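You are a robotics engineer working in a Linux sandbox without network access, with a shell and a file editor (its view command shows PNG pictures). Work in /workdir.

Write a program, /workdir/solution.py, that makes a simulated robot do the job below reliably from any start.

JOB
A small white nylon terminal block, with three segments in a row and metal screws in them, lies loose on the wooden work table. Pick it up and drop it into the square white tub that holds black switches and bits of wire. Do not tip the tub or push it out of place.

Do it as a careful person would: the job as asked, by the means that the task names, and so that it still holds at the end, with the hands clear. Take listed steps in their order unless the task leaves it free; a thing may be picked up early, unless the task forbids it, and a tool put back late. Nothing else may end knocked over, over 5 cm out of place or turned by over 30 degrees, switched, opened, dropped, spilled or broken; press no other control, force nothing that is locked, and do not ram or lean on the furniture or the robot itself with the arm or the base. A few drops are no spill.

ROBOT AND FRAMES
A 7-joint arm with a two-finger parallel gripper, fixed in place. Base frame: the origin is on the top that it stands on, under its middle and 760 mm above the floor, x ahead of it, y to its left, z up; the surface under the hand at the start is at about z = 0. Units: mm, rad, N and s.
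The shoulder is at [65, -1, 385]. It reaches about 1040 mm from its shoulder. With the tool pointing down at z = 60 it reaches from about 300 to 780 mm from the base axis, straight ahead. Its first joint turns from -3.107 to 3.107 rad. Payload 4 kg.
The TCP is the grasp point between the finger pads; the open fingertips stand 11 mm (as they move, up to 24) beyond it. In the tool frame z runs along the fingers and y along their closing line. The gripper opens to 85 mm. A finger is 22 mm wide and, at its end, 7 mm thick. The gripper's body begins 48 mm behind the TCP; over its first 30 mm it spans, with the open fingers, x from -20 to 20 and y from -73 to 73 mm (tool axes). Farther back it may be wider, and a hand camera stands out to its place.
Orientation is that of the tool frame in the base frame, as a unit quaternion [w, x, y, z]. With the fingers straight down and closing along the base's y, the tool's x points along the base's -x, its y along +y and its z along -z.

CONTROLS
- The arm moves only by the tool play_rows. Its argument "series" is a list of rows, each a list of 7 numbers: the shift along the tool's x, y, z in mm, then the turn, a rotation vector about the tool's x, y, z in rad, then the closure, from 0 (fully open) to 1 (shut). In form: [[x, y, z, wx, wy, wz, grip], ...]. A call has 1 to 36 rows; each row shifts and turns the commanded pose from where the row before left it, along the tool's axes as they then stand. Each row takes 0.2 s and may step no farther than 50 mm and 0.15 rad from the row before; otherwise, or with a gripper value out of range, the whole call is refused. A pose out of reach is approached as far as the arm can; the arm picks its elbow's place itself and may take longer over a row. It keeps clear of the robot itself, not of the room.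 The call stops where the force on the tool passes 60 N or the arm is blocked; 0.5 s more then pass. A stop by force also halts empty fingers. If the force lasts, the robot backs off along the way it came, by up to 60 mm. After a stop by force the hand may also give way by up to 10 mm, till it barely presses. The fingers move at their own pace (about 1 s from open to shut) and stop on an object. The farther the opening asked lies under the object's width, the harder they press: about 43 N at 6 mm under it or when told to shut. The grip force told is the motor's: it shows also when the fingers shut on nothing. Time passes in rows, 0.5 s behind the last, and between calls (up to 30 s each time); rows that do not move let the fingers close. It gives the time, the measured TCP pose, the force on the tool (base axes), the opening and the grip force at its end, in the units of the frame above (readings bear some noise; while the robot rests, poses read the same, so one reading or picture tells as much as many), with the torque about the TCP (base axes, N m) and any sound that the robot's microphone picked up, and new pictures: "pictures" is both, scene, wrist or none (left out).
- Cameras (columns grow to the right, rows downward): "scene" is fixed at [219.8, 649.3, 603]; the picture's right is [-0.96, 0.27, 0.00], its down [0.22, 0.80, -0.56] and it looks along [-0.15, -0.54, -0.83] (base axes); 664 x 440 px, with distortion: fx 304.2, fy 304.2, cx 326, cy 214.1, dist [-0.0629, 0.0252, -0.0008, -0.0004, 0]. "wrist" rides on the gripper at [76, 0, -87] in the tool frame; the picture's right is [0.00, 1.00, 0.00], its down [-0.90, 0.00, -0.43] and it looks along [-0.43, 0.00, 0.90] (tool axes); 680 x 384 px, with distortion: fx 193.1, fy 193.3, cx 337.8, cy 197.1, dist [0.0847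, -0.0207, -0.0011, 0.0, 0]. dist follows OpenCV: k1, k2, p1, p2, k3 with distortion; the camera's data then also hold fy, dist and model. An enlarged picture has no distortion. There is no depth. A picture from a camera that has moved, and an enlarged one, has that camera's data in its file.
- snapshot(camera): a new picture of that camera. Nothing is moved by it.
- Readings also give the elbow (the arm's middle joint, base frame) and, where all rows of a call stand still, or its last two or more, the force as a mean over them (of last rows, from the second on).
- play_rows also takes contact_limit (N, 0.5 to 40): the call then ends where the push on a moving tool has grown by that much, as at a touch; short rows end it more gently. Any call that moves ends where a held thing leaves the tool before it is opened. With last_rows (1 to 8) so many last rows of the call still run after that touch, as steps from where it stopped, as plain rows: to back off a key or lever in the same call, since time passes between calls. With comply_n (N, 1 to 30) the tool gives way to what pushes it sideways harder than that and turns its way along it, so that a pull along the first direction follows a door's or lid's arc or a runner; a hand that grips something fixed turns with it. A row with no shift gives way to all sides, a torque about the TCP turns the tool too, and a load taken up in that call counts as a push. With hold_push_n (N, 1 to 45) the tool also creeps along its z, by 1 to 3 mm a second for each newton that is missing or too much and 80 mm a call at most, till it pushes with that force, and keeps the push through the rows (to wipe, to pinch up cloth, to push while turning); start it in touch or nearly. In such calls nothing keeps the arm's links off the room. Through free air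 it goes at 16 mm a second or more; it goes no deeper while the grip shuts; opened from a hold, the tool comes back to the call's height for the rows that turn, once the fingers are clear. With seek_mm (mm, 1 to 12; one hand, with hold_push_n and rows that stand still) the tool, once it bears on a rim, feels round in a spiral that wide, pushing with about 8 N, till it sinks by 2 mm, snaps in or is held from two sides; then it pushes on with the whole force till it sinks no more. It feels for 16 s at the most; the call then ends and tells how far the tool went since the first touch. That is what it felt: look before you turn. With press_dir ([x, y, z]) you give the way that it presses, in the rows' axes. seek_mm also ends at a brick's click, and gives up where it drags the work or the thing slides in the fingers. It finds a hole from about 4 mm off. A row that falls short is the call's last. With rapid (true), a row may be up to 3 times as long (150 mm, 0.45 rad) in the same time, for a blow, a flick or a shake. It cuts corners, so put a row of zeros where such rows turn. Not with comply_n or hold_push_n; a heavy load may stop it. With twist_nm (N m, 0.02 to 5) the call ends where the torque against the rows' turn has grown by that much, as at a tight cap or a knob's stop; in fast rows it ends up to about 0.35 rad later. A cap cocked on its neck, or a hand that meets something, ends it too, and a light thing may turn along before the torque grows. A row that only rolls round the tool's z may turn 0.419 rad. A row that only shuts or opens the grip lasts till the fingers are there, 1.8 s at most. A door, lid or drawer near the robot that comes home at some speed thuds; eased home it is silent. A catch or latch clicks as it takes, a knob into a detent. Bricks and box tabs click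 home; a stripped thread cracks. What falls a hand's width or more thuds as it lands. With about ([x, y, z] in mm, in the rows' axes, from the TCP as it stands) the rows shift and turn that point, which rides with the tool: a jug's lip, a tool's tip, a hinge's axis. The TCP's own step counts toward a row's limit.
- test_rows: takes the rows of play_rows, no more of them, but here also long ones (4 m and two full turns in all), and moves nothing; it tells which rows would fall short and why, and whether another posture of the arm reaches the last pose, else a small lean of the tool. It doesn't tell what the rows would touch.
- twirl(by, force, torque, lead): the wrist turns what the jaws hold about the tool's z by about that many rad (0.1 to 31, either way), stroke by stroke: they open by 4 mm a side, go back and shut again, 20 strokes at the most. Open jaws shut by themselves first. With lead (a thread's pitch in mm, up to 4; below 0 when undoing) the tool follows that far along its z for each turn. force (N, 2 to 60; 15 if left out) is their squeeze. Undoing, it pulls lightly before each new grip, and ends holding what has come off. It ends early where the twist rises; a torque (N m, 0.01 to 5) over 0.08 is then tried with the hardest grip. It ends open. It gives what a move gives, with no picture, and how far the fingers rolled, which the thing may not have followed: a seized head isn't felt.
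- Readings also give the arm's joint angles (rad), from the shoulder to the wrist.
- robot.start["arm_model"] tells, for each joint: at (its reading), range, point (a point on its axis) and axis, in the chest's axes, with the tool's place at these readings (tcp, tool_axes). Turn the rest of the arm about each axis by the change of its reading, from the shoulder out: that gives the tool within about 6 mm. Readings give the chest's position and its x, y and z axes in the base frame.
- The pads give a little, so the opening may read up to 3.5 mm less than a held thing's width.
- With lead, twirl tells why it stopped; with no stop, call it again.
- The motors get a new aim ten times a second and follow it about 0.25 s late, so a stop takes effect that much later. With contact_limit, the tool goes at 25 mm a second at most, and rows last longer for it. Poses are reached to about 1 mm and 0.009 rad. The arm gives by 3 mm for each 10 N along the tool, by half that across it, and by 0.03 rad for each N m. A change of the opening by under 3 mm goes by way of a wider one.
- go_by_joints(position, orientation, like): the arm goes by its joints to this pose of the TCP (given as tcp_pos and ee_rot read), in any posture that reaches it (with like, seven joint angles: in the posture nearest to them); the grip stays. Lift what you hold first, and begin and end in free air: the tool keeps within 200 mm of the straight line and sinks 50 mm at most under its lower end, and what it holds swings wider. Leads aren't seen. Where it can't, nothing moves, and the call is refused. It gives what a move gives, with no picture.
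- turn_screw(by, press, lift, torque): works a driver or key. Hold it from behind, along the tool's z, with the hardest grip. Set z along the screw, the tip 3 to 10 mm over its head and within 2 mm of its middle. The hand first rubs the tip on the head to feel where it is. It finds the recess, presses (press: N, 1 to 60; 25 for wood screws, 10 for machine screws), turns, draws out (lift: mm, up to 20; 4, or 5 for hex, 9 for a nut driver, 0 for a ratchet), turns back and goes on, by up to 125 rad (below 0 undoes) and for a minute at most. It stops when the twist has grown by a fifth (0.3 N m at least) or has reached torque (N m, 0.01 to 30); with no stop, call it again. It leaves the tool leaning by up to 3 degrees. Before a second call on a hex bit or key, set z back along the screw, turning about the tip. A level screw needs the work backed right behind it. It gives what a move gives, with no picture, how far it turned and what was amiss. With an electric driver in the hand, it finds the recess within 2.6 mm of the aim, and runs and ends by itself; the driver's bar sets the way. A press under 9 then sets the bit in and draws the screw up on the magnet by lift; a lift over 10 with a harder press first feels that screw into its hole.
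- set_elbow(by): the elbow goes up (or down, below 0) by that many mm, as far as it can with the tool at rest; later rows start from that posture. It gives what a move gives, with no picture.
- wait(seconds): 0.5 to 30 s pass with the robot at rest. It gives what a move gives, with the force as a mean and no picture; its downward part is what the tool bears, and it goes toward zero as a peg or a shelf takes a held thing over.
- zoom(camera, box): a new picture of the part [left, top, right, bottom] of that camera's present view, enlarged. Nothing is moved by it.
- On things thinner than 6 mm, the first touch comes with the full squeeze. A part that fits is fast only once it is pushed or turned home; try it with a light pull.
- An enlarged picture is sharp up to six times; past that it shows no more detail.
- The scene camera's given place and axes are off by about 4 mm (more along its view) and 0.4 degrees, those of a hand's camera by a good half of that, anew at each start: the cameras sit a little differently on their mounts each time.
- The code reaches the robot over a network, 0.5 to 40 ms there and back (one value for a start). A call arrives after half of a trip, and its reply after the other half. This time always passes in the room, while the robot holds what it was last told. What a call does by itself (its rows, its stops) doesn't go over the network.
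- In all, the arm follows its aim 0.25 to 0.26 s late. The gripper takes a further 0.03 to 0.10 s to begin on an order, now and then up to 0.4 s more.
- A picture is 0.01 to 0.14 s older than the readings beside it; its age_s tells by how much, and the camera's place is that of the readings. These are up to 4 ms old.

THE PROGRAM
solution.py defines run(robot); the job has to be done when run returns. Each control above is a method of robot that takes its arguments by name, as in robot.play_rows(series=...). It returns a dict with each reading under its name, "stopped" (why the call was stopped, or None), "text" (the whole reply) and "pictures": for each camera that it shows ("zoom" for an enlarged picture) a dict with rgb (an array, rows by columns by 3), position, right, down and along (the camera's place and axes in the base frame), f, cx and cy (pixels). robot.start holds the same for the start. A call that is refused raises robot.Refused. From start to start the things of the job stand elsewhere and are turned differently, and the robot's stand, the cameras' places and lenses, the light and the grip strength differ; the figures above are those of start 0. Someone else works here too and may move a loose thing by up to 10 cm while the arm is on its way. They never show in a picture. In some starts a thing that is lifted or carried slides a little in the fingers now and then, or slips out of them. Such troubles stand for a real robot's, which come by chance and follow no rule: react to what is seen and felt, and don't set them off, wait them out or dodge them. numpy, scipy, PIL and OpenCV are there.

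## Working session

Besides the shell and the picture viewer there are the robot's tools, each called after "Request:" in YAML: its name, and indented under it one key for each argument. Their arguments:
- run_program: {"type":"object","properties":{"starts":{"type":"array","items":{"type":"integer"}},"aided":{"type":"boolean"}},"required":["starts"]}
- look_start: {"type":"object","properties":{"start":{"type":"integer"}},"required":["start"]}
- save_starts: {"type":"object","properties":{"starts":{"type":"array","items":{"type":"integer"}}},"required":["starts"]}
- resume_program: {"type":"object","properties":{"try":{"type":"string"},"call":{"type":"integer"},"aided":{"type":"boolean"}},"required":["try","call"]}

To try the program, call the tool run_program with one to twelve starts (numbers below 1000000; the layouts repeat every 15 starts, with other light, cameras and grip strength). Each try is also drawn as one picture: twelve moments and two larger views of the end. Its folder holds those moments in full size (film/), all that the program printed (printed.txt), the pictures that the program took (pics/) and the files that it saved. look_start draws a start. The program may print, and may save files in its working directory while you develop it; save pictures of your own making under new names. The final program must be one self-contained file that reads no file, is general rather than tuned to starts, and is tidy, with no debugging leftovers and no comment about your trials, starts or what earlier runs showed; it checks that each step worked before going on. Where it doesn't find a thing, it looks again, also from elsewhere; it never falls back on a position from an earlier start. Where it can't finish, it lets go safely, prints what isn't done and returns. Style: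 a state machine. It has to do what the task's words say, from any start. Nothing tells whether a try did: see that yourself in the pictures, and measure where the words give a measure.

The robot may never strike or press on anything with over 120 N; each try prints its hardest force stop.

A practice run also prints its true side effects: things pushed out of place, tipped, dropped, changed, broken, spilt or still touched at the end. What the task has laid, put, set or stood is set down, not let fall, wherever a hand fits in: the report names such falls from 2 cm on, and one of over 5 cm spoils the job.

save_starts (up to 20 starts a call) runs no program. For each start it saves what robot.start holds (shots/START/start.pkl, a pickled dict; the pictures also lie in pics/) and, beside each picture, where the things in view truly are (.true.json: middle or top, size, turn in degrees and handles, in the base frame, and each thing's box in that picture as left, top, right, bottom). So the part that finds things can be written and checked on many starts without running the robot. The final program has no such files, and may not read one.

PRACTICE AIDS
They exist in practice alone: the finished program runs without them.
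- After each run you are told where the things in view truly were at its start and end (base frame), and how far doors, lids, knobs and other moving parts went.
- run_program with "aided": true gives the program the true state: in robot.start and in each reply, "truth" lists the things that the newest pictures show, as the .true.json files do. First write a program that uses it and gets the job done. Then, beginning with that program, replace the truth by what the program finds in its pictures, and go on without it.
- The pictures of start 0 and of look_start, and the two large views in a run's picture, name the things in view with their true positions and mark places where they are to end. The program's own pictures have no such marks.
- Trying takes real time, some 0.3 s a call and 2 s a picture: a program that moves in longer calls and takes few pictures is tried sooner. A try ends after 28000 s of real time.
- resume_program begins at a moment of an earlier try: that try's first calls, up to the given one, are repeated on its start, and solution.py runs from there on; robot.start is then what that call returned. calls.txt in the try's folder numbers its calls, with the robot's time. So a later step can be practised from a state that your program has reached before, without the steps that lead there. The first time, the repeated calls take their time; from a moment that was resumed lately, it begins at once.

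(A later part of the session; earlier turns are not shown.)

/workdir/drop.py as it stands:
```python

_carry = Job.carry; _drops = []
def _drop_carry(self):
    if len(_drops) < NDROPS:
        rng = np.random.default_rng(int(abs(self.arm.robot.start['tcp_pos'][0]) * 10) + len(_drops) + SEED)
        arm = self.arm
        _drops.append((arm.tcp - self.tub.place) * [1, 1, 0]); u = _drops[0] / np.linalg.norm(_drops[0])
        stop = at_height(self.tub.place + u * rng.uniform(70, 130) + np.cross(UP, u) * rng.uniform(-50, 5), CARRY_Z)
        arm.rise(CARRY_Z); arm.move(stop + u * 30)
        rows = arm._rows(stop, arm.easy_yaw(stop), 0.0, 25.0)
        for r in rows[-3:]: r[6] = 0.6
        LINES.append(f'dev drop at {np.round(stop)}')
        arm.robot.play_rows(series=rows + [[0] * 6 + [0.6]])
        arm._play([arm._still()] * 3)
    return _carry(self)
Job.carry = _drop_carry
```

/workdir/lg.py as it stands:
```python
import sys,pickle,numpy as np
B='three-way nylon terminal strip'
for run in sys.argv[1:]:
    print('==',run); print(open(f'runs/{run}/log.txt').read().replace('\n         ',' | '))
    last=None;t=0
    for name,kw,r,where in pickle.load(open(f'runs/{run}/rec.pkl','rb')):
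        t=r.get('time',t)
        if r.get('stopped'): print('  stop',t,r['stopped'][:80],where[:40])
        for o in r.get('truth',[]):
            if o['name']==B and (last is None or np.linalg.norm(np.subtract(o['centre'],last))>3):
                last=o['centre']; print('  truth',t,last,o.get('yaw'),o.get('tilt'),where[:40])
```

Request:
run_program:
  starts: [1,14,3,7,16,29]
  aided: true

```text
start 1: the program ran to its end; ended at 135 s after 42 calls; force stops 0; side effects: none; picture: runs/011_start1/film.png
truly, at the start (base frame, mm): three-way nylon terminal strip middle [321.0, 581.0, 8.0], turned -67.0 degrees; white parts tub middle [209.0, 357.0, 34.0], turned -128.0 degrees; blackened bulb middle [543.0, 185.0, 88.0], turned -135.0 degrees; brown batten lamp holder middle [543.0, 185.0, 33.0], turned -135.0 degrees; frosted box lid middle [409.0, 239.0, 6.0], turned -140.0 degrees; black charger middle [485.0, 143.0, 8.0], turned 40.0 degrees; plug-in night light middle [456.0, 103.0, 12.0], turned 48.0 degrees; thick grey cable middle [345.0, 374.0, 7.0]; red insulating tape middle [417.0, 57.0, 10.0], turned -135.0 degrees; thick white cable middle [312.0, 390.0, 5.0]; cream plug middle [229.0, 265.0, 7.0], turned -106.0 degrees; cream plug cover middle [232.0, 231.0, 9.0], turned -133.0 degrees; screw connector middle [241.0, 338.0, 5.0], turned -124.0 degrees; teal screwdriver middle [210.0, 93.0, 11.0], turned -134.0 degrees; green sorting tub middle [335.0, -7.0, 25.0], turned -135.0 degrees; grey spade connector middle [235.0, 354.0, 4.0], turned -115.0 degrees
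truly, at the end (base frame, mm): three-way nylon terminal strip middle [214.0, 356.0, 27.0], turned -64.0 degrees; white parts tub middle [209.0, 357.0, 34.0], turned -128.0 degrees; thin black wire middle [220.0, 361.0, 17.0]; insulating disc middle [193.0, 383.0, 13.0], turned -130.0 degrees; thin tan wire middle [181.0, 380.0, 15.0]; thin red-brown wire middle [216.0, 326.0, 12.0]; lever switch middle [203.0, 382.0, 9.0], turned 65.0 degrees; ochre wire middle [187.0, 359.0, 11.0]; grey spade connector middle [209.0, 399.0, 7.0], turned 59.0 degrees; plug contact middle [230.0, 373.0, 4.0], turned -39.0 degrees; plug contact middle [236.0, 384.0, 4.0], turned -35.0 degrees; grey spade connector middle [235.0, 354.0, 4.0], turned -114.0 degrees; plug contact middle [252.0, 356.0, 5.0], turned -126.0 degrees; push switch middle [180.0, 347.0, 10.0], turned -103.0 degrees; grey spade connector middle [227.0, 344.0, 4.0], turned 168.0 degrees; rocker switch middle [205.0, 321.0, 9.0], turned -149.0 degrees
truly, parts that move: terminals drawer slides from 0 (shut) to 125 (open) mm: 0 at the start, 0 to 0 on the way, 0 at the end; fuses drawer slides from 0 (shut) to 125 (open) mm: -0 at the start, -0 to -0 on the way, -0 at the end
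Done: the block lies in the tub. 9 states 0 retreats 0 recovers 0 get_clear

start 14: the program ran to its end; ended at 113 s after 41 calls; force stops 0; side effects: none; picture: runs/011_start14/film.png
truly, at the start (base frame, mm): three-way nylon terminal strip middle [726.0, 151.0, 8.0], turned -157.0 degrees; white parts tub middle [400.0, 154.0, 34.0], turned -173.0 degrees; blackened bulb middle [515.0, -203.0, 88.0], turned 180.0 degrees; frosted box lid middle [458.0, -70.0, 6.0], turned 175.0 degrees; thick grey cable middle [509.0, 70.0, 7.0]; thick white cable middle [497.0, 105.0, 5.0]; brown batten lamp holder middle [515.0, -203.0, 33.0], turned 180.0 degrees; black charger middle [444.0, -193.0, 8.0], turned -5.0 degrees; thin black wire middle [411.0, 149.0, 17.0]; cream plug middle [349.0, 75.0, 7.0], turned -151.0 degrees; cream plug cover middle [328.0, 49.0, 9.0], turned -178.0 degrees; plug-in night light middle [396.0, -200.0, 12.0], turned 3.0 degrees; plug contact middle [427.0, 150.0, 4.0], turned -84.0 degrees; rocker switch middle [372.0, 131.0, 9.0], turned 166.0 degrees; plug contact middle [403.0, 151.0, 4.0], turned 150.0 degrees; black cord grip middle [333.0, 85.0, 4.0], turned -152.0 degrees
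truly, at the end (base frame, mm): three-way nylon terminal strip middle [405.0, 146.0, 24.0], turned 152.0 degrees; white parts tub middle [400.0, 154.0, 34.0], turned -173.0 degrees; thin tan wire middle [397.0, 190.0, 14.0]; thin black wire middle [411.0, 149.0, 17.0]; insulating disc middle [407.0, 185.0, 13.0], turned -174.0 degrees; ochre wire middle [387.0, 171.0, 11.0]; push switch middle [373.0, 168.0, 10.0], turned -148.0 degrees; grey spade connector middle [379.0, 183.0, 9.0], turned 71.0 degrees; lever switch middle [414.0, 176.0, 9.0], turned 20.0 degrees; yellow wire middle [384.0, 173.0, 6.0]; thin red-brown wire middle [384.0, 127.0, 12.0]; yellow wire middle [400.0, 192.0, 5.0]; white three-way adapter middle [298.0, 173.0, 17.0], turned -162.0 degrees; grey spade connector middle [430.0, 184.0, 7.0], turned 14.0 degrees; black three-way adapter middle [301.0, 213.0, 18.0], turned -168.0 degrees; plug contact middle [392.0, 167.0, 4.0], turned -120.0 degrees
truly, parts that move: terminals drawer slides from 0 (shut) to 125 (open) mm: 0 at the start, 0 to 0 on the way, 0 at the end; contacts drawer slides from 0 (shut) to 125 (open) mm: 0 at the start, 0 to 0 on the way, 0 at the end; fuses drawer slides from 0 (shut) to 125 (open) mm: -0 at the start, -0 to -0 on the way, -0 at the end; wire nuts drawer slides from 0 (shut) to 125 (open) mm: 0 at the start, 0 to 0 on the way, 0 at the end; tape drawer slides from 0 (shut) to 125 (open) mm: 0 at the start, 0 to 0 on the way, 0 at the end; wood screws drawer slides from 0 (shut) to 125 (open) mm: 0 at the start, 0 to 0 on the way, 0 at the end; glands drawer slides from 0 (shut) to 125 (open) mm: 0 at the start, 0 to 0 on the way, 0 at the end; bolts drawer slides from 0 (shut) to 125 (open) mm: 0 at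 the start, 0 to 0 on the way, 0 at the end
Done: the block lies in the tub. 9 states 0 retreats 0 recovers 0 get_clear

start 3: the program ran to its end; ended at 112 s after 40 calls; force stops 0; side effects: none; picture: runs/011_start3/film.png
truly, at the start (base frame, mm): three-way nylon terminal strip middle [276.0, 607.0, 8.0], turned -67.0 degrees; white parts tub middle [174.0, 392.0, 34.0], turned -128.0 degrees; black three-way adapter middle [62.0, 363.0, 18.0], turned -123.0 degrees; white three-way adapter middle [88.0, 333.0, 17.0], turned -117.0 degrees; black flat plug middle [84.0, 387.0, 7.0], turned -145.0 degrees; black extension lead middle [33.0, 354.0, 3.0]; push switch middle [145.0, 382.0, 10.0], turned -103.0 degrees; thin black wire middle [185.0, 396.0, 17.0]; lever switch middle [168.0, 417.0, 9.0], turned 65.0 degrees; dimmer slider middle [-70.0, 283.0, 34.0], slid to 18.4 (shut 0.0, open 40.0); clear lamp flex middle [122.0, 311.0, 15.0]; rocker switch middle [170.0, 356.0, 9.0], turned -149.0 degrees; grey cord sleeve middle [73.0, 294.0, 5.0], turned -134.0 degrees; braided sleeving middle [100.0, 301.0, 6.0]; translucent connector housing middle [137.0, 323.0, 5.0], turned -94.0 degrees; white lamp holder middle [63.0, 246.0, 19.0], turned 39.0 degrees
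truly, at the end (base frame, mm): three-way nylon terminal strip middle [179.0, 390.0, 27.0], turned -78.0 degrees; white parts tub middle [174.0, 392.0, 34.0], turned -128.0 degrees; thin black wire middle [185.0, 396.0, 17.0]; thin tan wire middle [146.0, 415.0, 15.0]; white three-way adapter middle [88.0, 333.0, 17.0], turned -117.0 degrees; ochre wire middle [152.0, 395.0, 11.0]; insulating disc middle [157.0, 419.0, 13.0], turned -129.0 degrees; push switch middle [145.0, 382.0, 10.0], turned -103.0 degrees; thin red-brown wire middle [181.0, 361.0, 12.0]; black three-way adapter middle [62.0, 363.0, 18.0], turned -123.0 degrees; grey spade connector middle [138.0, 398.0, 9.0], turned 127.0 degrees; yellow wire middle [149.0, 394.0, 7.0]; rocker switch middle [170.0, 356.0, 9.0], turned -149.0 degrees; lever switch middle [168.0, 417.0, 9.0], turned 65.0 degrees; clear lamp flex middle [122.0, 311.0, 15.0]; grey spade connector middle [124.0, 380.0, 4.0], turned -38.0 degrees
truly, parts that move: dimmer slider slides from 0 (shut) to 40 (open) mm: 18.4 at the start, 18.4 to 18.4 on the way, 18.4 at the end
Done: the block lies in the tub. 9 states 0 retreats 0 recovers 0 get_clear

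start 7: the program ran to its end; ended at 307 s after 124 calls; force stops 0; side effects: none; picture: runs/011_start7/film.png
truly, at the start (base frame, mm): three-way nylon terminal strip middle [630.0, 168.0, 8.0], turned 99.0 degrees; white parts tub middle [400.0, 154.0, 34.0], turned -173.0 degrees; thin black wire middle [411.0, 149.0, 17.0]; thin tan wire middle [397.0, 190.0, 15.0]; insulating disc middle [407.0, 185.0, 13.0], turned -174.0 degrees; ochre wire middle [387.0, 171.0, 11.0]; lever switch middle [414.0, 176.0, 9.0], turned 20.0 degrees; push switch middle [373.0, 168.0, 10.0], turned -148.0 degrees; yellow wire middle [384.0, 173.0, 7.0]; yellow wire middle [400.0, 192.0, 5.0]; rocker switch middle [372.0, 132.0, 9.0], turned 166.0 degrees; neon indicator lamp middle [385.0, 124.0, 6.0], turned 47.0 degrees; white three-way adapter middle [298.0, 173.0, 17.0], turned -162.0 degrees; black three-way adapter middle [301.0, 213.0, 18.0], turned -168.0 degrees; clear lamp flex middle [306.0, 133.0, 15.0]; small black terminal block middle [347.0, 133.0, 3.0], turned 83.0 degrees
truly, at the end (base frame, mm): three-way nylon terminal strip middle [405.0, 149.0, 26.0], turned 101.0 degrees; white parts tub middle [400.0, 154.0, 34.0], turned -173.0 degrees; thin black wire middle [411.0, 149.0, 17.0]; thin red-brown wire middle [383.0, 128.0, 12.0]; rocker switch middle [372.0, 132.0, 9.0], turned 166.0 degrees; ochre wire middle [387.0, 171.0, 11.0]; insulating disc middle [407.0, 185.0, 13.0], turned -174.0 degrees; thin tan wire middle [397.0, 190.0, 15.0]; neon indicator lamp middle [385.0, 124.0, 6.0], turned 47.0 degrees; push switch middle [373.0, 168.0, 10.0], turned -148.0 degrees; screw connector middle [409.0, 119.0, 5.0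], turned -169.0 degrees; lever switch middle [414.0, 176.0, 9.0], turned 20.0 degrees; grey spade connector middle [403.0, 133.0, 4.0], turned 123.0 degrees; grey spade connector middle [417.0, 134.0, 4.0], turned -160.0 degrees; plug contact middle [430.0, 123.0, 5.0], turned -171.0 degrees; yellow wire middle [384.0, 173.0, 7.0]
truly, parts that move: contacts drawer slides from 0 (shut) to 125 (open) mm: 0 at the start, 0 to 0 on the way, 0 at the end; wire nuts drawer slides from 0 (shut) to 125 (open) mm: 0 at the start, 0 to 0 on the way, 0 at the end; terminals drawer slides from 0 (shut) to 125 (open) mm: 0 at the start, 0 to 0 on the way, 0 at the end; fuses drawer slides from 0 (shut) to 125 (open) mm: -0 at the start, -0 to -0 on the way, -0 at the end; wood screws drawer slides from 0 (shut) to 125 (open) mm: 0 at the start, 0 to 0 on the way, 0 at the end; tape drawer slides from 0 (shut) to 125 (open) mm: 0 at the start, 0 to 0 on the way, 0 at the end; glands drawer slides from 0 (shut) to 125 (open) mm: 0 at the start, 0 to 0 on the way, 0 at the end; plugs drawer slides from 0 (shut) to 125 (open) mm: 0 at the start, 0 to 0 on the way, 0 at the end
Done: the block lies in the tub. 26 states 1 retreats 2 recovers 0 get_clear

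start 16: the program ran to its end; ended at 189 s after 67 calls; force stops 0; side effects: none; picture: runs/011_start16/film.png
truly, at the start (base frame, mm): three-way nylon terminal strip middle [321.0, 581.0, 8.0], turned -67.0 degrees; white parts tub middle [209.0, 357.0, 34.0], turned -128.0 degrees; black three-way adapter middle [97.0, 328.0, 18.0], turned -123.0 degrees; black flat plug middle [119.0, 352.0, 7.0], turned -145.0 degrees; ochre wire middle [188.0, 359.0, 11.0]; white three-way adapter middle [123.0, 298.0, 17.0], turned -117.0 degrees; push switch middle [180.0, 347.0, 10.0], turned -103.0 degrees; thin black wire middle [220.0, 361.0, 17.0]; lever switch middle [203.0, 382.0, 9.0], turned 65.0 degrees; black extension lead middle [68.0, 319.0, 3.0]; rocker switch middle [205.0, 321.0, 9.0], turned -149.0 degrees; clear lamp flex middle [158.0, 276.0, 15.0]; neon indicator lamp middle [220.0, 325.0, 6.0], turned 92.0 degrees; translucent connector housing middle [172.0, 288.0, 5.0], turned -94.0 degrees; braided sleeving middle [135.0, 265.0, 6.0]; grey cord sleeve middle [108.0, 259.0, 5.0], turned -134.0 degrees
truly, at the end (base frame, mm): three-way nylon terminal strip middle [214.0, 357.0, 27.0], turned -84.0 degrees; white parts tub middle [209.0, 357.0, 34.0], turned -128.0 degrees; thin black wire middle [220.0, 360.0, 17.0]; white three-way adapter middle [123.0, 298.0, 17.0], turned -117.0 degrees; thin tan wire middle [181.0, 380.0, 15.0]; ochre wire middle [187.0, 359.0, 11.0]; push switch middle [180.0, 347.0, 10.0], turned -103.0 degrees; insulating disc middle [193.0, 383.0, 13.0], turned -130.0 degrees; black three-way adapter middle [97.0, 328.0, 18.0], turned -123.0 degrees; thin red-brown wire middle [216.0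, 326.0, 12.0]; grey spade connector middle [174.0, 363.0, 9.0], turned 129.0 degrees; rocker switch middle [205.0, 321.0, 9.0], turned -149.0 degrees; yellow wire middle [184.0, 359.0, 7.0]; clear lamp flex middle [158.0, 276.0, 15.0]; lever switch middle [203.0, 382.0, 9.0], turned 65.0 degrees; grey spade connector middle [160.0, 345.0, 4.0], turned -38.0 degrees
Done: the block lies in the tub. 14 states 1 retreats 0 recovers 0 get_clear

start 29: the program ran to its end; ended at 241 s after 96 calls; force stops 0; side effects: none; picture: runs/011_start29/film.png
truly, at the start (base frame, mm): three-way nylon terminal strip middle [726.0, 151.0, 8.0], turned -157.0 degrees; white parts tub middle [400.0, 154.0, 34.0], turned -173.0 degrees; thick white cable middle [497.0, 105.0, 5.0]; thick grey cable middle [509.0, 70.0, 7.0]; thin black wire middle [411.0, 149.0, 17.0]; insulating disc middle [407.0, 185.0, 13.0], turned -174.0 degrees; lever switch middle [414.0, 176.0, 9.0], turned 20.0 degrees; blue sorting tub middle [715.0, 225.0, 25.0], turned 180.0 degrees; thin tan wire middle [397.0, 190.0, 15.0]; ochre wire middle [387.0, 171.0, 11.0]; screw connector middle [409.0, 118.0, 5.0], turned -169.0 degrees; thin red-brown wire middle [383.0, 127.0, 12.0]; yellow wire middle [400.0, 192.0, 5.0]; yellow wire middle [384.0, 173.0, 7.0]; neon indicator lamp middle [385.0, 124.0, 6.0], turned 47.0 degrees; push switch middle [373.0, 168.0, 10.0], turned -148.0 degrees
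truly, at the end (base frame, mm): three-way nylon terminal strip middle [402.0, 149.0, 26.0], turned -162.0 degrees; white parts tub middle [400.0, 154.0, 34.0], turned -173.0 degrees; thin black wire middle [411.0, 149.0, 17.0]; thin red-brown wire middle [383.0, 127.0, 12.0]; white three-way adapter middle [298.0, 173.0, 17.0], turned -162.0 degrees; ochre wire middle [387.0, 171.0, 11.0]; push switch middle [373.0, 168.0, 10.0], turned -148.0 degrees; rocker switch middle [372.0, 131.0, 9.0], turned 166.0 degrees; thin tan wire middle [397.0, 190.0, 15.0]; clear lamp flex middle [306.0, 133.0, 15.0]; insulating disc middle [407.0, 185.0, 13.0], turned -174.0 degrees; grey spade connector middle [379.0, 183.0, 9.0], turned 109.0 degrees; neon indicator lamp middle [385.0, 124.0, 6.0], turned 47.0 degrees; yellow wire middle [384.0, 173.0, 7.0]; lever switch middle [414.0, 176.0, 9.0], turned 20.0 degrees; black three-way adapter middle [301.0, 213.0, 18.0], turned -168.0 degrees
truly, parts that move: terminals drawer slides from 0 (shut) to 125 (open) mm: 0 at the start, 0 to 0 on the way, 0 at the end; fuses drawer slides from 0 (shut) to 125 (open) mm: -0 at the start, -0 to -0 on the way, -0 at the end; contacts drawer slides from 0 (shut) to 125 (open) mm: 0 at the start, 0 to 0 on the way, 0 at the end; wire nuts drawer slides from 0 (shut) to 125 (open) mm: 0 at the start, 0 to 0 on the way, 0 at the end; tape drawer slides from 0 (shut) to 125 (open) mm: 0 at the start, 0 to 0 on the way, 0 at the end; wood screws drawer slides from 0 (shut) to 125 (open) mm: 0 at the start, 0 to 0 on the way, 0 at the end; glands drawer slides from 0 (shut) to 125 (open) mm: 0 at the start, 0 to 0 on the way, 0 at the end; bolts drawer slides from 0 (shut) to 125 (open) mm: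 0 at the start, 0 to 0 on the way, 0 at the end
Done: the block lies in the tub. 20 states 1 retreats 1 recovers 0 get_clear
```

```bash
cd /workdir; python3 lg.py 011_start7 011_start16 011_start29 | cut -c1-330
```

```text
== 011_start7
   0.0 find_tub gap 85.2 | locate_tub S([402. 153.] 8d s0 f0.68 r0.00)
  23.2 find_block gap 85.2 | locate_block S([627. 165.] 98d s0 f0.93 r0.42)
  30.2 calibrate gap 85.2 | locate_block S([627. 166.] 98d s0 f0.91 r0.41) | locate_block S([628. 170.] 98d s0 f0.91 r0.71)
  45.6 inspect gap 85.2 | locate_block S([629. 168.] 98d s0 f0.91 r0.71) | surroundings 0.0 n340
  65.4 approach gap 85.2 | choose_grasp G([621. 166.  28.] yaw188 lean27 gap43 w27 c4.3) | block_is_there True | feel 0.9743903912352212 | block_is_there False
  88.2 retreat gap 43.3
  92.7 find_block gap 43.3 | locate_block S([647. 104.] 104d s0 f0.91 r0.53)
  97.3 calibrate gap 43.3 | locate_block S([647. 105.] 104d s0 f0.90 r0.39) | locate_block S([651. 102.] 104d s0 f0.90 r0.47)
 114.5 inspect gap 43.3 | locate_block S([650. 106.] 104d s0 f0.90 r0.42) | surroundings 0.0 n195
 135.2 approach gap 43.3 | choose_grasp G([650. 106.  26.] yaw-76 lean0 gap33 w17 c0.0) | block_is_there True | feel 1.337908816025913 | block_is_there True
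 162.3 pick gap 32.6
 166.3 recover gap 0.0
 169.5 find_block gap 32.9 | locate_block S([709. 126.] 274d s1 f0.87 r1.34)
 175.2 inspect gap 32.9 | locate_block S([708. 127.] 274d s1 f0.88 r1.20) | surroundings 0.0 n527
 195.9 approach gap 32.9 | choose_grasp G([708. 127.  26.] yaw-86 lean0 gap31 w15 c0.1) | block_is_there True | feel 0.6813359251641609 | block_is_there True
 217.9 pick gap 30.8
 222.2 carry gap 15.0
 226.7 recover gap 0.0
 229.9 verify gap 30.9 | locate_tub S([399. 155.] 8d s0 f0.64 r0.00) | block_in_tub False
 234.4 find_block gap 30.9 | locate_block S([604. 148.] 274d s1 f0.82 r1.46)
 239.5 inspect gap 30.9 | locate_block S([605. 148.] 274d s1 f0.84 r1.04) | surroundings 0.0 n239
 261.4 approach gap 30.9 | choose_grasp G([605. 146.  26.] yaw-86 lean0 gap31 w15 c0.3) | block_is_there True | feel 1.0271734488597017 | block_is_there True
 284.1 pick gap 30.9
 288.4 carry gap 15.3 | locate_tub S([399. 156.] 6d s0 f0.75 r0.00)
 293.4 release gap 15.3 | feel 1.003623872846491
 302.9 verify gap 26.9 | locate_tub S([399. 154.] 8d s0 f0.59 r0.00) | block_in_tub True
Done: the block lies in the tub.

  truth 0.0 [630.0, 168.0, 8.0] 99.0 0 
  truth 88.2 [651.0, 105.0, 8.0] 103.0 0 _play<feel<g<approach<g
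  stop 166.3 stopped in row 10: the held thing left the tool; the commanded pose is now the m _play<move<back_off<pick<g
  truth 166.3 [709.0, 127.0, 9.0] 94.0 90 _play<move<back_off<pick<g
  truth 222.2 [708.0, 127.0, 83.0] 94.0 90 _play<move<back_off<pick<g
  truth 223.9 [709.0, 127.0, 97.0] 94.0 90 _play<move<rise<carry<g
  stop 226.7 stopped in row 12: the held thing left the tool; the commanded pose is now the m _play<move<carry<g<run
  truth 226.7 [606.0, 149.0, 9.0] 94.0 98 _play<move<carry<g<run
  truth 288.4 [606.0, 149.0, 83.0] 94.0 89 _play<move<back_off<pick<g
  truth 290.1 [606.0, 149.0, 98.0] 94.0 89 _play<move<rise<carry<g
  truth 293.4 [399.0, 158.0, 98.0] 94.0 90 _play<move<carry<g<run
  truth 299.1 [399.0, 159.0, 38.0] 94.0 90 _play<feel<g<release<g
  truth 300.6 [404.0, 150.0, 27.0] 100.0 75 _play<set_gap<release<g<run
== 011_start16
   0.0 find_tub gap 85.0 | locate_tub S([206. 360.] 52d s0 f0.70 r0.00)
  25.1 find_block gap 85.0 | locate_block S([325. 584.] 114d s0 f0.85 r0.37)
  30.9 calibrate gap 85.0 | locate_block S([324. 583.] 114d s0 f0.84 r0.46) | locate_block S([322. 577.] 114d s0 f0.85 r0.42)
  47.9 inspect gap 85.0 | locate_block S([320. 582.] 114d s0 f0.84 r0.43) | surroundings 0.0 n757
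  67.9 approach gap 85.0 | choose_grasp G([318. 580.  26.] yaw394 lean0 gap46 w27 c1.8) | block_is_there True | feel 10.63398817284724
  94.0 retreat gap 46.5
  98.0 find_block gap 46.5 | locate_block S([339. 557.] 106d s0 f0.85 r0.63)
 104.9 calibrate gap 46.5 | locate_block S([339. 557.] 106d s0 f0.84 r0.44) | locate_block S([336. 552.] 106d s0 f0.84 r0.37)
 121.9 inspect gap 46.5 | locate_block S([336. 556.] 106d s0 f0.84 r0.36) | surroundings 0.0 n708
 142.3 approach gap 46.5 | choose_grasp G([333. 554.  26.] yaw206 lean0 gap46 w27 c1.7) | block_is_there True | feel 1.1845323067707294 | block_is_there True
 165.2 pick gap 46.5
 169.6 carry gap 29.4 | locate_tub S([210. 360.] 52d s0 f0.68 r0.00)
 174.8 release gap 29.4 | feel 1.2846653630227567
 184.3 verify gap 41.3 | locate_tub S([209. 357.] 50d s0 f0.63 r0.00) | block_in_tub True
Done: the block lies in the tub.

  truth 0.0 [321.0, 581.0, 8.0] -67.0 0 
  stop 94.0 stopped in row 18: the force on the tool changed by as much as was asked; the co _play<feel<g<approach<g
  truth 94.0 [335.0, 556.0, 7.0] -73.0 0 _play<feel<g<approach<g
  truth 169.6 [335.0, 556.0, 83.0] -73.0 0 _play<move<back_off<pick<g
  truth 171.3 [335.0, 555.0, 97.0] -73.0 1 _play<move<rise<carry<g
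  truth 174.8 [207.0, 361.0, 97.0] -73.0 0 _play<move<carry<g<run
  truth 180.7 [209.0, 360.0, 35.0] -72.0 1 _play<feel<g<release<g
  truth 182.0 [214.0, 357.0, 27.0] -84.0 30 _play<set_gap<release<g<run
== 011_start29
   0.0 find_tub gap 85.1 | locate_tub S([400. 153.] 8d s0 f0.68 r0.00)
  25.3 find_block gap 85.1 | locate_block S([725. 152.] 24d s0 f0.87 r0.75)
  32.2 calibrate gap 85.1 | locate_block S([725. 152.] 22d s0 f0.92 r0.57) | locate_block S([726. 152.] 22d s0 f0.91 r0.28)
  47.9 inspect gap 85.1 | locate_block S([726. 151.] 22d s0 f0.92 r0.29) | surroundings 0.0 n1013
  67.5 approach gap 85.1 | choose_grasp G([726. 149.  26.] yaw102 lean0 gap46 w27 c1.7) | block_is_there True | feel 0.8882373210877413 | block_is_there False
  88.5 retreat gap 46.4
  92.9 find_block gap 46.4 | locate_block S([667. 130.] 24d s0 f0.93 r0.76)
  98.1 calibrate gap 46.4 | locate_block S([666. 130.] 24d s0 f0.92 r0.51) | locate_block S([666. 128.] 24d s0 f0.92 r0.40)
 115.3 inspect gap 46.4 | locate_block S([667. 129.] 24d s0 f0.92 r0.43) | surroundings 0.0 n421
 135.3 approach gap 46.4 | choose_grasp G([665. 128.  26.] yaw-156 lean0 gap33 w17 c0.3) | block_is_there True | feel 0.5838930441983289 | block_is_there True
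 163.1 pick gap 33.2
 167.3 carry gap 16.6
 170.9 recover gap 0.1
 173.9 find_block gap 32.8 | locate_block S([656. 132.] 22d s0 f0.92 r0.43)
 178.1 inspect gap 32.8 | locate_block S([655. 132.] 20d s0 f0.92 r0.61) | surroundings 0.0 n407
 199.1 approach gap 32.8 | choose_grasp G([655. 132.  26.] yaw-160 lean0 gap33 w17 c0.0) | block_is_there True | feel 0.9268878214047103 | block_is_there True
 217.8 pick gap 32.8
 222.0 carry gap 16.7 | locate_tub S([402. 154.] 6d s0 f0.77 r0.00)
 227.4 release gap 16.7 | feel 1.2920354669213683
 236.6 verify gap 28.2 | locate_tub S([400. 155.] 6d s0 f0.60 r0.00) | block_in_tub True
Done: the block lies in the tub.

  truth 0.0 [726.0, 151.0, 8.0] -157.0 0 
  truth 88.5 [667.0, 129.0, 8.0] -157.0 0 _play<feel<g<approach<g
  truth 167.3 [667.0, 130.0, 81.0] -156.0 2 _play<move<back_off<pick<g
  truth 169.0 [668.0, 129.0, 95.0] -156.0 2 _play<move<rise<carry<g
  stop 170.9 stopped in row 7: the held thing left the tool; the commanded pose is now the me _play<move<carry<g<run
  truth 170.9 [656.0, 131.0, 8.0] -159.0 0 _play<move<carry<g<run
  truth 222.0 [656.0, 132.0, 83.0] -160.0 0 _play<move<back_off<pick<g
  truth 223.7 [656.0, 132.0, 98.0] -160.0 0 _play<move<rise<carry<g
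  truth 227.4 [399.0, 154.0, 98.0] -160.0 0 _play<move<carry<g<run
  truth 233.0 [402.0, 152.0, 35.0] -160.0 0 _play<feel<g<release<g
  truth 234.3 [402.0, 149.0, 26.0] -162.0 27 _play<set_gap<release<g<run
```

```bash
cd /workdir; (cat main.py rec.py; echo 'NDROPS=3; SEED=0'; cat drop.py) > solution.py; python3 -c "import solution"
```

```text
(no output)
```

Request:
run_program:
  starts: [32,34,45,40,37,41]
  aided: true

```text
start 32: the program ran to its end; ended at 291 s after 137 calls; force stops 0; side effects: none; picture: runs/012_start32/film.png
truly, at the start (base frame, mm): three-way nylon terminal strip middle [373.0, 526.0, 8.0], turned 151.0 degrees; white parts tub middle [174.0, 392.0, 34.0], turned -128.0 degrees; black three-way adapter middle [62.0, 363.0, 18.0], turned -123.0 degrees; black flat plug middle [84.0, 387.0, 7.0], turned -145.0 degrees; black extension lead middle [33.0, 354.0, 3.0]; white three-way adapter middle [88.0, 333.0, 17.0], turned -117.0 degrees; dimmer slider middle [-70.0, 283.0, 34.0], slid to 18.4 (shut 0.0, open 40.0); thin black wire middle [185.0, 396.0, 17.0]; clear lamp flex middle [122.0, 311.0, 15.0]; grey cord sleeve middle [73.0, 294.0, 5.0], turned -134.0 degrees; rocker switch middle [170.0, 356.0, 9.0], turned -149.0 degrees; braided sleeving middle [100.0, 301.0, 6.0]; small black terminal block middle [151.0, 339.0, 3.0], turned 128.0 degrees; translucent connector housing middle [137.0, 323.0, 5.0], turned -94.0 degrees; foot dimmer middle [-72.0, 258.0, 15.0], turned -176.0 degrees; white lamp holder middle [63.0, 246.0, 19.0], turned 39.0 degrees
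truly, at the end (base frame, mm): three-way nylon terminal strip middle [177.0, 389.0, 26.0], turned 29.0 degrees; white parts tub middle [174.0, 392.0, 34.0], turned -128.0 degrees; thin black wire middle [185.0, 396.0, 17.0]; thin red-brown wire middle [181.0, 361.0, 12.0]; rocker switch middle [170.0, 356.0, 9.0], turned -149.0 degrees; ochre wire middle [152.0, 395.0, 11.0]; white three-way adapter middle [88.0, 333.0, 17.0], turned -117.0 degrees; push switch middle [145.0, 382.0, 10.0], turned -103.0 degrees; thin tan wire middle [146.0, 415.0, 15.0]; insulating disc middle [157.0, 419.0, 13.0], turned -129.0 degrees; clear lamp flex middle [122.0, 311.0, 15.0]; neon indicator lamp middle [185.0, 360.0, 6.0], turned 92.0 degrees; yellow wire middle [149.0, 394.0, 7.0]; lever switch middle [168.0, 417.0, 9.0], turned 65.0 degrees; grey spade connector middle [138.0, 398.0, 9.0], turned 145.0 degrees; grey spade connector middle [191.0, 379.0, 4.0], turned 168.0 degrees
truly, parts that move: dimmer slider slides from 0 (shut) to 40 (open) mm: 18.4 at the start, 18.4 to 18.4 on the way, 18.4 at the end
Done: the block lies in the tub. 27 states 0 retreats 3 recovers 0 get_clear

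start 34: the program ran to its end; ended at 1290 s after 383 calls; force stops 0; side effects: none; picture: runs/012_start34/film.png
truly, at the start (base frame, mm): three-way nylon terminal strip middle [361.0, 516.0, 8.0], turned -171.0 degrees; white parts tub middle [174.0, 392.0, 34.0], turned -128.0 degrees; blackened bulb middle [508.0, 221.0, 88.0], turned -135.0 degrees; thick grey cable middle [310.0, 409.0, 7.0]; thick white cable middle [277.0, 426.0, 5.0]; frosted box lid middle [373.0, 274.0, 6.0], turned -140.0 degrees; stripped grey cable end middle [295.0, 518.0, 4.0], turned 119.0 degrees; thin black wire middle [185.0, 396.0, 17.0]; brown batten lamp holder middle [508.0, 221.0, 33.0], turned -135.0 degrees; grey spade connector middle [200.0, 389.0, 4.0], turned -115.0 degrees; plug contact middle [195.0, 408.0, 4.0], turned -39.0 degrees; grey spade connector middle [191.0, 379.0, 4.0], turned 168.0 degrees; thin red-brown wire middle [181.0, 361.0, 12.0]; neon indicator lamp middle [185.0, 360.0, 6.0], turned 92.0 degrees; plug contact middle [178.0, 392.0, 4.0], turned -165.0 degrees; lever switch middle [168.0, 417.0, 9.0], turned 65.0 degrees
truly, at the end (base frame, mm): three-way nylon terminal strip middle [296.0, 434.0, 13.0], turned -157.0 degrees; white parts tub middle [174.0, 392.0, 34.0], turned -128.0 degrees; blue sorting tub middle [346.0, 665.0, 25.0], turned -135.0 degrees; stripped grey cable end middle [294.0, 518.0, 4.0], turned 119.0 degrees; stripped white cable end middle [216.0, 532.0, 4.0], turned 147.0 degrees; stripped grey cable end middle [400.0, 438.0, 4.0], turned 177.0 degrees; thick white cable middle [277.0, 426.0, 5.0]; thick grey cable middle [310.0, 409.0, 7.0]; sanding block middle [421.0, 788.0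, 15.0], turned -135.0 degrees; lever switch middle [168.0, 417.0, 9.0], turned 65.0 degrees; thin black wire middle [185.0, 396.0, 17.0]; insulating disc middle [157.0, 419.0, 13.0], turned -129.0 degrees; thin tan wire middle [146.0, 415.0, 15.0]; ochre wire middle [152.0, 395.0, 11.0]; yellow wire middle [149.0, 394.0, 7.0]; neon indicator lamp middle [185.0, 360.0, 6.0], turned 92.0 degrees
truly, parts that move: fuses drawer slides from 0 (shut) to 125 (open) mm: -0 at the start, -0 to -0 on the way, -0 at the end; terminals drawer slides from 0 (shut) to 125 (open) mm: 0 at the start, 0 to 0 on the way, 0 at the end; wire nuts drawer slides from 0 (shut) to 125 (open) mm: 0 at the start, 0 to 0 on the way, 0 at the end; knobs drawer slides from 0 (shut) to 125 (open) mm: 0 at the start, 0 to 0 on the way, 0 at the end; ferrules drawer slides from 0 (shut) to 125 (open) mm: 0 at the start, 0 to 0 on the way, 0 at the end; nuts drawer slides from 0 (shut) to 125 (open) mm: 0 at the start, 0 to 0 on the way, 0 at the end; bolts drawer slides from 0 (shut) to 125 (open) mm: 0 at the start, 0 to 0 on the way, 0 at the end; glands drawer slides from 0 (shut) to 125 (open) mm: 0 at the start, 0 to 0 on the way, 0 at the end
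Not done: the block is not known to be in the tub, because too many tries failed. 31 states 0 retreats 1 recovers 0 get_clear

start 45: the program ran to its end; ended at 298 s after 138 calls; force stops 0; side effects: none; picture: runs/012_start45/film.png
truly, at the start (base frame, mm): three-way nylon terminal strip middle [266.0, 595.0, 8.0], turned 69.0 degrees; white parts tub middle [209.0, 357.0, 34.0], turned -128.0 degrees; black three-way adapter middle [97.0, 328.0, 18.0], turned -123.0 degrees; black flat plug middle [119.0, 352.0, 7.0], turned -145.0 degrees; white three-way adapter middle [123.0, 298.0, 17.0], turned -117.0 degrees; ochre wire middle [188.0, 359.0, 11.0]; push switch middle [180.0, 347.0, 10.0], turned -103.0 degrees; thin black wire middle [220.0, 361.0, 17.0]; lever switch middle [203.0, 382.0, 9.0], turned 65.0 degrees; black extension lead middle [68.0, 319.0, 3.0]; rocker switch middle [205.0, 321.0, 9.0], turned -149.0 degrees; clear lamp flex middle [158.0, 276.0, 15.0]; neon indicator lamp middle [220.0, 325.0, 6.0], turned 92.0 degrees; translucent connector housing middle [172.0, 288.0, 5.0], turned -94.0 degrees; dimmer slider middle [-35.0, 248.0, 34.0], slid to 18.4 (shut 0.0, open 40.0); braided sleeving middle [135.0, 265.0, 6.0]
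truly, at the end (base frame, mm): three-way nylon terminal strip middle [208.0, 352.0, 25.0], turned 158.0 degrees; white parts tub middle [209.0, 357.0, 34.0], turned -128.0 degrees; thin tan wire middle [181.0, 380.0, 14.0]; thin black wire middle [220.0, 361.0, 17.0]; insulating disc middle [191.0, 383.0, 13.0], turned -130.0 degrees; ochre wire middle [187.0, 359.0, 10.0]; push switch middle [180.0, 347.0, 10.0], turned -103.0 degrees; white three-way adapter middle [123.0, 298.0, 17.0], turned -117.0 degrees; grey spade connector middle [174.0, 363.0, 9.0], turned 150.0 degrees; black three-way adapter middle [97.0, 328.0, 18.0], turned -123.0 degrees; thin red-brown wire middle [217.0, 326.0, 12.0]; lever switch middle [203.0, 382.0, 9.0], turned 65.0 degrees; yellow wire middle [184.0, 358.0, 6.0]; yellow wire middle [183.0, 383.0, 5.0]; rocker switch middle [205.0, 321.0, 9.0], turned -149.0 degrees; grey spade connector middle [185.0, 378.0, 4.0], turned -128.0 degrees
truly, parts that move: dimmer slider slides from 0 (shut) to 40 (open) mm: 18.4 at the start, 18.4 to 18.4 on the way, 18.4 at the end
Done: the block lies in the tub. 27 states 0 retreats 3 recovers 0 get_clear

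start 40: the program ran to its end; ended at 770 s after 245 calls; force stops 0; side effects: none; picture: runs/012_start40/film.png
truly, at the start (base frame, mm): three-way nylon terminal strip middle [387.0, 508.0, 8.0], turned -36.0 degrees; white parts tub middle [174.0, 392.0, 34.0], turned -128.0 degrees; thick grey cable middle [310.0, 409.0, 7.0]; thick white cable middle [277.0, 426.0, 5.0]; blackened bulb middle [508.0, 221.0, 88.0], turned -135.0 degrees; stripped grey cable end middle [294.0, 518.0, 4.0], turned 119.0 degrees; frosted box lid middle [373.0, 275.0, 6.0], turned -140.0 degrees; thin black wire middle [185.0, 396.0, 17.0]; grey spade connector middle [200.0, 389.0, 4.0], turned -115.0 degrees; screw connector middle [205.0, 373.0, 5.0], turned -124.0 degrees; plug contact middle [200.0, 419.0, 4.0], turned -35.0 degrees; plug contact middle [195.0, 408.0, 4.0], turned -39.0 degrees; grey spade connector middle [191.0, 379.0, 4.0], turned 168.0 degrees; thin red-brown wire middle [181.0, 361.0, 12.0]; lever switch middle [168.0, 417.0, 9.0], turned 65.0 degrees; neon indicator lamp middle [184.0, 360.0, 6.0], turned 92.0 degrees
truly, at the end (base frame, mm): three-way nylon terminal strip middle [285.0, 383.0, 15.0], turned -79.0 degrees; white parts tub middle [174.0, 392.0, 34.0], turned -128.0 degrees; thick grey cable middle [310.0, 409.0, 7.0]; plug contact middle [217.0, 391.0, 5.0], turned -127.0 degrees; screw connector middle [205.0, 373.0, 5.0], turned -124.0 degrees; thick white cable middle [276.0, 426.0, 5.0]; thin red-brown wire middle [181.0, 361.0, 12.0]; thin black wire middle [185.0, 396.0, 17.0]; cream plug middle [193.0, 300.0, 7.0], turned -106.0 degrees; grey spade connector middle [200.0, 389.0, 4.0], turned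 -115.0 degrees; neon indicator lamp middle [184.0, 360.0, 6.0], turned 92.0 degrees; grey spade connector middle [191.0, 379.0, 4.0], turned 168.0 degrees; rocker switch middle [170.0, 356.0, 9.0], turned -149.0 degrees; cream plug cover middle [197.0, 267.0, 9.0], turned -133.0 degrees; plug contact middle [195.0, 408.0, 4.0], turned -39.0 degrees; plug contact middle [178.0, 392.0, 4.0], turned -165.0 degrees
Not done: the block is not known to be in the tub, because too many tries failed. 35 states 0 retreats 2 recovers 0 get_clear

start 37: the program ran to its end; ended at 302 s after 137 calls; force stops 0; side effects: none; picture: runs/012_start37/film.png
truly, at the start (base frame, mm): three-way nylon terminal strip middle [630.0, 168.0, 8.0], turned 99.0 degrees; white parts tub middle [400.0, 154.0, 34.0], turned -173.0 degrees; thin black wire middle [411.0, 149.0, 17.0]; insulating disc middle [407.0, 185.0, 13.0], turned -174.0 degrees; thin tan wire middle [397.0, 190.0, 15.0]; lever switch middle [414.0, 176.0, 9.0], turned 20.0 degrees; ochre wire middle [387.0, 171.0, 11.0]; yellow wire middle [400.0, 192.0, 5.0]; push switch middle [373.0, 168.0, 10.0], turned -148.0 degrees; yellow wire middle [384.0, 173.0, 7.0]; rocker switch middle [372.0, 131.0, 9.0], turned 166.0 degrees; screw connector middle [409.0, 118.0, 5.0], turned -169.0 degrees; thick white cable middle [497.0, 105.0, 5.0]; neon indicator lamp middle [385.0, 124.0, 6.0], turned 47.0 degrees; grey spade connector middle [357.0, 181.0, 4.0], turned -83.0 degrees; white three-way adapter middle [298.0, 173.0, 17.0], turned -162.0 degrees
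truly, at the end (base frame, mm): three-way nylon terminal strip middle [402.0, 149.0, 26.0], turned 150.0 degrees; white parts tub middle [400.0, 154.0, 34.0], turned -173.0 degrees; thin black wire middle [411.0, 149.0, 17.0]; white three-way adapter middle [298.0, 173.0, 17.0], turned -162.0 degrees; thin tan wire middle [397.0, 190.0, 15.0]; ochre wire middle [387.0, 171.0, 11.0]; push switch middle [373.0, 168.0, 10.0], turned -148.0 degrees; thin red-brown wire middle [383.0, 127.0, 12.0]; insulating disc middle [407.0, 185.0, 13.0], turned -174.0 degrees; black three-way adapter middle [301.0, 213.0, 18.0], turned -168.0 degrees; rocker switch middle [372.0, 131.0, 9.0], turned 166.0 degrees; grey spade connector middle [379.0, 183.0, 9.0], turned 132.0 degrees; clear lamp flex middle [306.0, 133.0, 15.0]; yellow wire middle [384.0, 173.0, 7.0]; lever switch middle [414.0, 176.0, 9.0], turned 20.0 degrees; grey spade connector middle [357.0, 181.0, 4.0], turned -83.0 degrees
Done: the block lies in the tub. 27 states 0 retreats 3 recovers 0 get_clear

start 41: the program ran to its end; ended at 302 s after 138 calls; force stops 0; side effects: none; picture: runs/012_start41/film.png
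truly, at the start (base frame, mm): three-way nylon terminal strip middle [599.0, 268.0, 8.0], turned 137.0 degrees; white parts tub middle [400.0, 154.0, 34.0], turned -173.0 degrees; black three-way adapter middle [301.0, 213.0, 18.0], turned -168.0 degrees; black flat plug middle [333.0, 214.0, 7.0], turned 170.0 degrees; black extension lead middle [274.0, 227.0, 3.0]; dimmer slider middle [151.0, 250.0, 34.0], slid to 18.4 (shut 0.0, open 40.0); white three-way adapter middle [298.0, 173.0, 17.0], turned -162.0 degrees; thin black wire middle [411.0, 149.0, 17.0]; foot dimmer middle [131.0, 233.0, 15.0], turned 139.0 degrees; grey cord sleeve middle [259.0, 156.0, 5.0], turned -179.0 degrees; clear lamp flex middle [306.0, 133.0, 15.0]; braided sleeving middle [283.0, 142.0, 6.0]; rocker switch middle [372.0, 132.0, 9.0], turned 166.0 degrees; medium black terminal block middle [270.0, 142.0, 7.0], turned -178.0 degrees; small black terminal block middle [347.0, 133.0, 3.0], turned 83.0 degrees; translucent connector housing middle [326.0, 132.0, 5.0], turned -139.0 degrees
truly, at the end (base frame, mm): three-way nylon terminal strip middle [405.0, 146.0, 25.0], turned 96.0 degrees; white parts tub middle [400.0, 154.0, 34.0], turned -173.0 degrees; thin tan wire middle [397.0, 190.0, 15.0]; thin black wire middle [411.0, 149.0, 17.0]; insulating disc middle [407.0, 185.0, 13.0], turned -175.0 degrees; ochre wire middle [387.0, 172.0, 11.0]; push switch middle [373.0, 168.0, 10.0], turned -148.0 degrees; grey spade connector middle [379.0, 184.0, 9.0], turned 61.0 degrees; lever switch middle [414.0, 176.0, 9.0], turned 20.0 degrees; yellow wire middle [384.0, 173.0, 7.0]; yellow wire middle [400.0, 192.0, 5.0]; grey spade connector middle [430.0, 184.0, 7.0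], turned 14.0 degrees; white three-way adapter middle [298.0, 173.0, 17.0], turned -162.0 degrees; black three-way adapter middle [301.0, 213.0, 18.0], turned -168.0 degrees; plug contact middle [392.0, 167.0, 4.0], turned -120.0 degrees; rocker switch middle [372.0, 132.0, 9.0], turned 166.0 degrees
truly, parts that move: dimmer slider slides from 0 (shut) to 40 (open) mm: 18.4 at the start, 18.4 to 18.4 on the way, 18.4 at the end
Done: the block lies in the tub. 27 states 0 retreats 3 recovers 0 get_clear
```

```bash
cd /workdir; python3 lg.py 012_start34 | cut -c1-200 | sed -n 8,22p; python3 lg.py 012_start34 | tail -8 | cut -c1-200;  python3 lg.py 012_start40 | cut -c1-200 | sed -n 8,30p; cat mont.py; cat ev3.py | head -30
```

```text
dev drop at [276. 435. 112.]
 108.5 recover gap 0.1
 111.7 verify gap 43.1 | locate_tub S([174. 392.] 52d s0 f0.72 r0.00) | block_in_tub False
 116.6 find_block gap 43.1 | locate_block S([547. 176.] 10d s2 f0.57 r0.05) | locate_block S([198. 302.] 6d s2 f0.53 r-0.09) | locate_block S([213. 516.] 60d s1 f0.40 r-0.03) | locate_block S([236. 67
 188.4 inspect gap 43.1 | locate_block S([547. 196.] 148d s1 f0.00 r-0.07)
 206.0 find_block gap 43.1 | locate_block S([213. 515.] 52d s2 f0.30 r-0.17) | locate_block S([202. 452.] 128d s0 f0.29 r-0.36) | locate_block S([235. 615.] 0d s3 f0.16 r0.05) | locate_block S([308. 4
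 260.8 inspect gap 43.1 | locate_block S([287. 437.] 326d s3 f0.40 r0.16)
 278.0 find_block gap 43.1 | locate_block S([542. 174.] 4d s2 f0.58 r0.08) | locate_block S([197. 625.] -6d s2 f0.33 r-0.08) | locate_block S([204. 522.] 244d s1 f0.38 r-0.03) | locate_block S([242. 6
 367.2 inspect gap 43.1 | locate_block S([287. 438.] 330d s3 f0.41 r0.08)
 382.3 find_block gap 43.1 | locate_block S([543. 173.] 2d s2 f0.57 r-0.30) | locate_block S([213. 517.] 64d s1 f0.39 r-0.03) | locate_block S([305. 430.] 122d s3 f0.43 r-0.01) | locate_block S([242. 
 491.9 inspect gap 43.1 | locate_block S([358. 608.] 234d s1 f0.04 r-0.27)
 509.8 find_block gap 43.1 | locate_block S([228. 680.] 162d s0 f0.72 r0.11) | locate_block S([196. 479.] 72d s0 f0.30 r0.04) | locate_block S([538. 627.] 172d s3 f0.33 r0.08) | locate_block S([231. 6
 604.3 inspect gap 43.1 | locate_block S([359. 605.] 264d s3 f0.04 r0.25)
 622.0 find_block gap 43.1 | locate_block S([229. 681.] 162d s2 f0.72 r-0.08) | locate_block S([310. 434.] 62d s1 f0.44 r0.23) | locate_block S([544. 626.] 170d s2 f0.33 r0.03) | locate_block S([227. 
 714.8 inspect gap 43.1 | locate_block S([359. 606.] 76d s3 f0.04 r0.29)
1290.0 give_up gap 43.1
Not done: the block is not known to be in the tub, because too many tries failed.

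  truth 0.0 [361.0, 516.0, 8.0] -171.0 0 
  truth 101.4 [360.0, 515.0, 83.0] -170.0 0 _play<move<back_off<pick<g
  truth 103.1 [360.0, 516.0, 94.0] -170.0 0 _play<move<rise<_drop_carry<run
  truth 105.2 [302.0, 450.0, 94.0] -170.0 0 _play<move<_drop_carry<run<run
  truth 107.0 [296.0, 434.0, 13.0] -157.0 46 _drop_carry<run<run<run<<module>
dev drop at [259. 440. 112.]
 107.3 recover gap 0.0
 110.4 verify gap 32.9 | locate_tub S([174. 392.] 52d s0 f0.69 r0.00) | block_in_tub False
 115.8 find_block gap 32.9 | locate_block S([550. 176.] 4d s2 f0.58 r-0.05) | locate_block S([272. 448.] 144d s2 f0.60 r0.66) | locate_block S([212. 516.] 58d s1 f0.42 r-0.02)
 121.2 inspect gap 32.9 | locate_block S([271. 448.] 140d s2 f0.60 r0.70) | surroundings 0.0 n1029
 150.9 approach gap 32.9 | choose_grasp G([278. 444.  33.] yaw-30 lean20 gap31 w17 c8.7) | block_is_there True | feel 1.193802422096892 | block_is_there True
 170.5 pick gap 31.3
dev drop at [281. 405. 112.]
 181.9 recover gap 0.1
 185.0 verify gap 30.5 | locate_tub S([174. 392.] 52d s0 f0.67 r0.00) | block_in_tub False
 189.3 find_block gap 30.5 | locate_block S([548. 181.] 14d s2 f0.60 r-0.17) | locate_block S([283. 392.] 226d s3 f0.44 r-0.22) | locate_block S([196. 301.] 6d s0 f0.48 r-0.16) | locate_block S([227. 
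 226.9 inspect gap 30.5 | locate_block S([289. 372.] 44d s0 f0.46 r-0.17)
 242.7 find_block gap 30.5 | locate_block S([718.   9.] 138d s3 f0.26 r0.14) | locate_block S([546. 184.] 18d s2 f0.62 r-0.09) | locate_block S([289. 372.] 44d s0 f0.46 r-0.18) | locate_block S([208. 
 282.5 inspect gap 30.5 | locate_block S([289. 372.] 44d s0 f0.46 r-0.19)
 300.4 find_block gap 30.5 | locate_block S([716.   7.] 138d s3 f0.26 r0.14) | locate_block S([547. 184.] 18d s2 f0.59 r0.09) | locate_block S([290. 372.] 44d s0 f0.46 r-0.15) | locate_block S([208. 5
 340.1 inspect gap 30.5 | locate_block S([290. 372.] 44d s0 f0.46 r-0.18)
 357.0 find_block gap 30.5 | locate_block S([714.   5.] 138d s3 f0.26 r0.11) | locate_block S([546. 184.] 18d s2 f0.61 r-0.06) | locate_block S([290. 372.] 44d s0 f0.46 r-0.18) | locate_block S([208. 
 394.9 inspect gap 30.5 | locate_block S([289. 372.] 44d s0 f0.46 r-0.18)
 412.4 find_block gap 30.5 | locate_block S([720.  11.] 136d s3 f0.26 r0.07) | locate_block S([546. 184.] 76d s2 f0.56 r-0.12) | locate_block S([290. 372.] 44d s0 f0.45 r-0.18) | locate_block S([207. 
 452.3 inspect gap 30.5 | locate_block S([290. 372.] 42d s0 f0.46 r-0.14)
 470.1 find_block gap 30.5 | locate_block S([714.   5.] 138d s3 f0.26 r0.13) | locate_block S([546. 184.] 18d s2 f0.59 r0.17) | locate_block S([289. 372.] 44d s0 f0.45 r-0.16) | locate_block S([208. 5
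 512.1 inspect gap 30.5 | locate_block S([289. 372.] 42d s0 f0.45 r-0.15)
 529.7 find_block gap 30.5 | locate_block S([717.   8.] 138d s3 f0.26 r0.11) | locate_block S([546. 184.] 76d s2 f0.61 r-0.16) | locate_block S([289. 372.] 44d s0 f0.46 r-0.18) | locate_block S([207. 
import pickle,cv2,numpy as np,sys
def montage(items,out,cols=3,w=480,h=272):
    ims=[]
    for name,rgb in items:
        s=min(w/rgb.shape[1],h/rgb.shape[0]); a=cv2.resize(np.ascontiguousarray(rgb[:,:,::-1]),None,fx=s,fy=s,interpolation=cv2.INTER_AREA)[:h,:w]
        im=np.zeros((h,w,3),np.uint8); im[:a.shape[0],:a.shape[1]]=a
        cv2.putText(im,name,(3,13),0,.45,(0,255,0),1); ims.append(im)
    while len(ims)%cols: ims.append(ims[0]*0)
    cv2.imwrite(out,np.vstack([np.hstack(ims[k:k+cols]) for k in range(0,len(ims),cols)]))
from ev1 import *
from mont import montage
def load(run):
    out=[];st=None;T={}
    for name,kw,r,where in pickle.load(open(f'runs/{run}/rec.pkl','rb')):
        if 'tcp_pos' in r: st=r
        T.update({t['name']:t for t in r.get('truth',[])})
        for c,p in r.get('pictures',{}).items():
            if c!='scene': out.append((where,p,st,dict(T)))
    return out
def stereo_sets(run):
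    L=[e for e in load(run) if e[0].startswith('look_closely<inspect')]
    return [L[i:i+5] for i in range(0,len(L)-4,5)]
def stereo_pic(S):
    views=[mk(p,st) for _,p,st,T in S]; T=S[0][3]
    b=locate_block(views[0],at_height(T[B]['centre'],7.5)); t=time.time()
    top,o=surroundings(views,b); t=time.time()-t
    im=views[0].sample(views[0].rgb,level_grid(at_height(b.place,0),125,.5)).astype(np.uint8)//2+40
    im=np.ascontiguousarray(im)
    for p in o:
        c=cv2.applyColorMap(np.uint8([[min(255,p[2]*3.2)]]),cv2.COLORMAP_JET)[0,0][::-1]
        cv2.circle(im,tuple(int(v) for v in (p-b.place)[:2]*2+250),2,tuple(int(v) for v in c),-1)
    return f'top {top} n{len(o)} t{t:.1f}',im
if __name__=='__main__':
    it=[]
    for run in sys.argv[1:]:
        for S in stereo_sets(run):
            n,im=stereo_pic(S); it.append((run[4:]+n[:9],im))
    montage(it,'pics/a.png',3,440,440)
```

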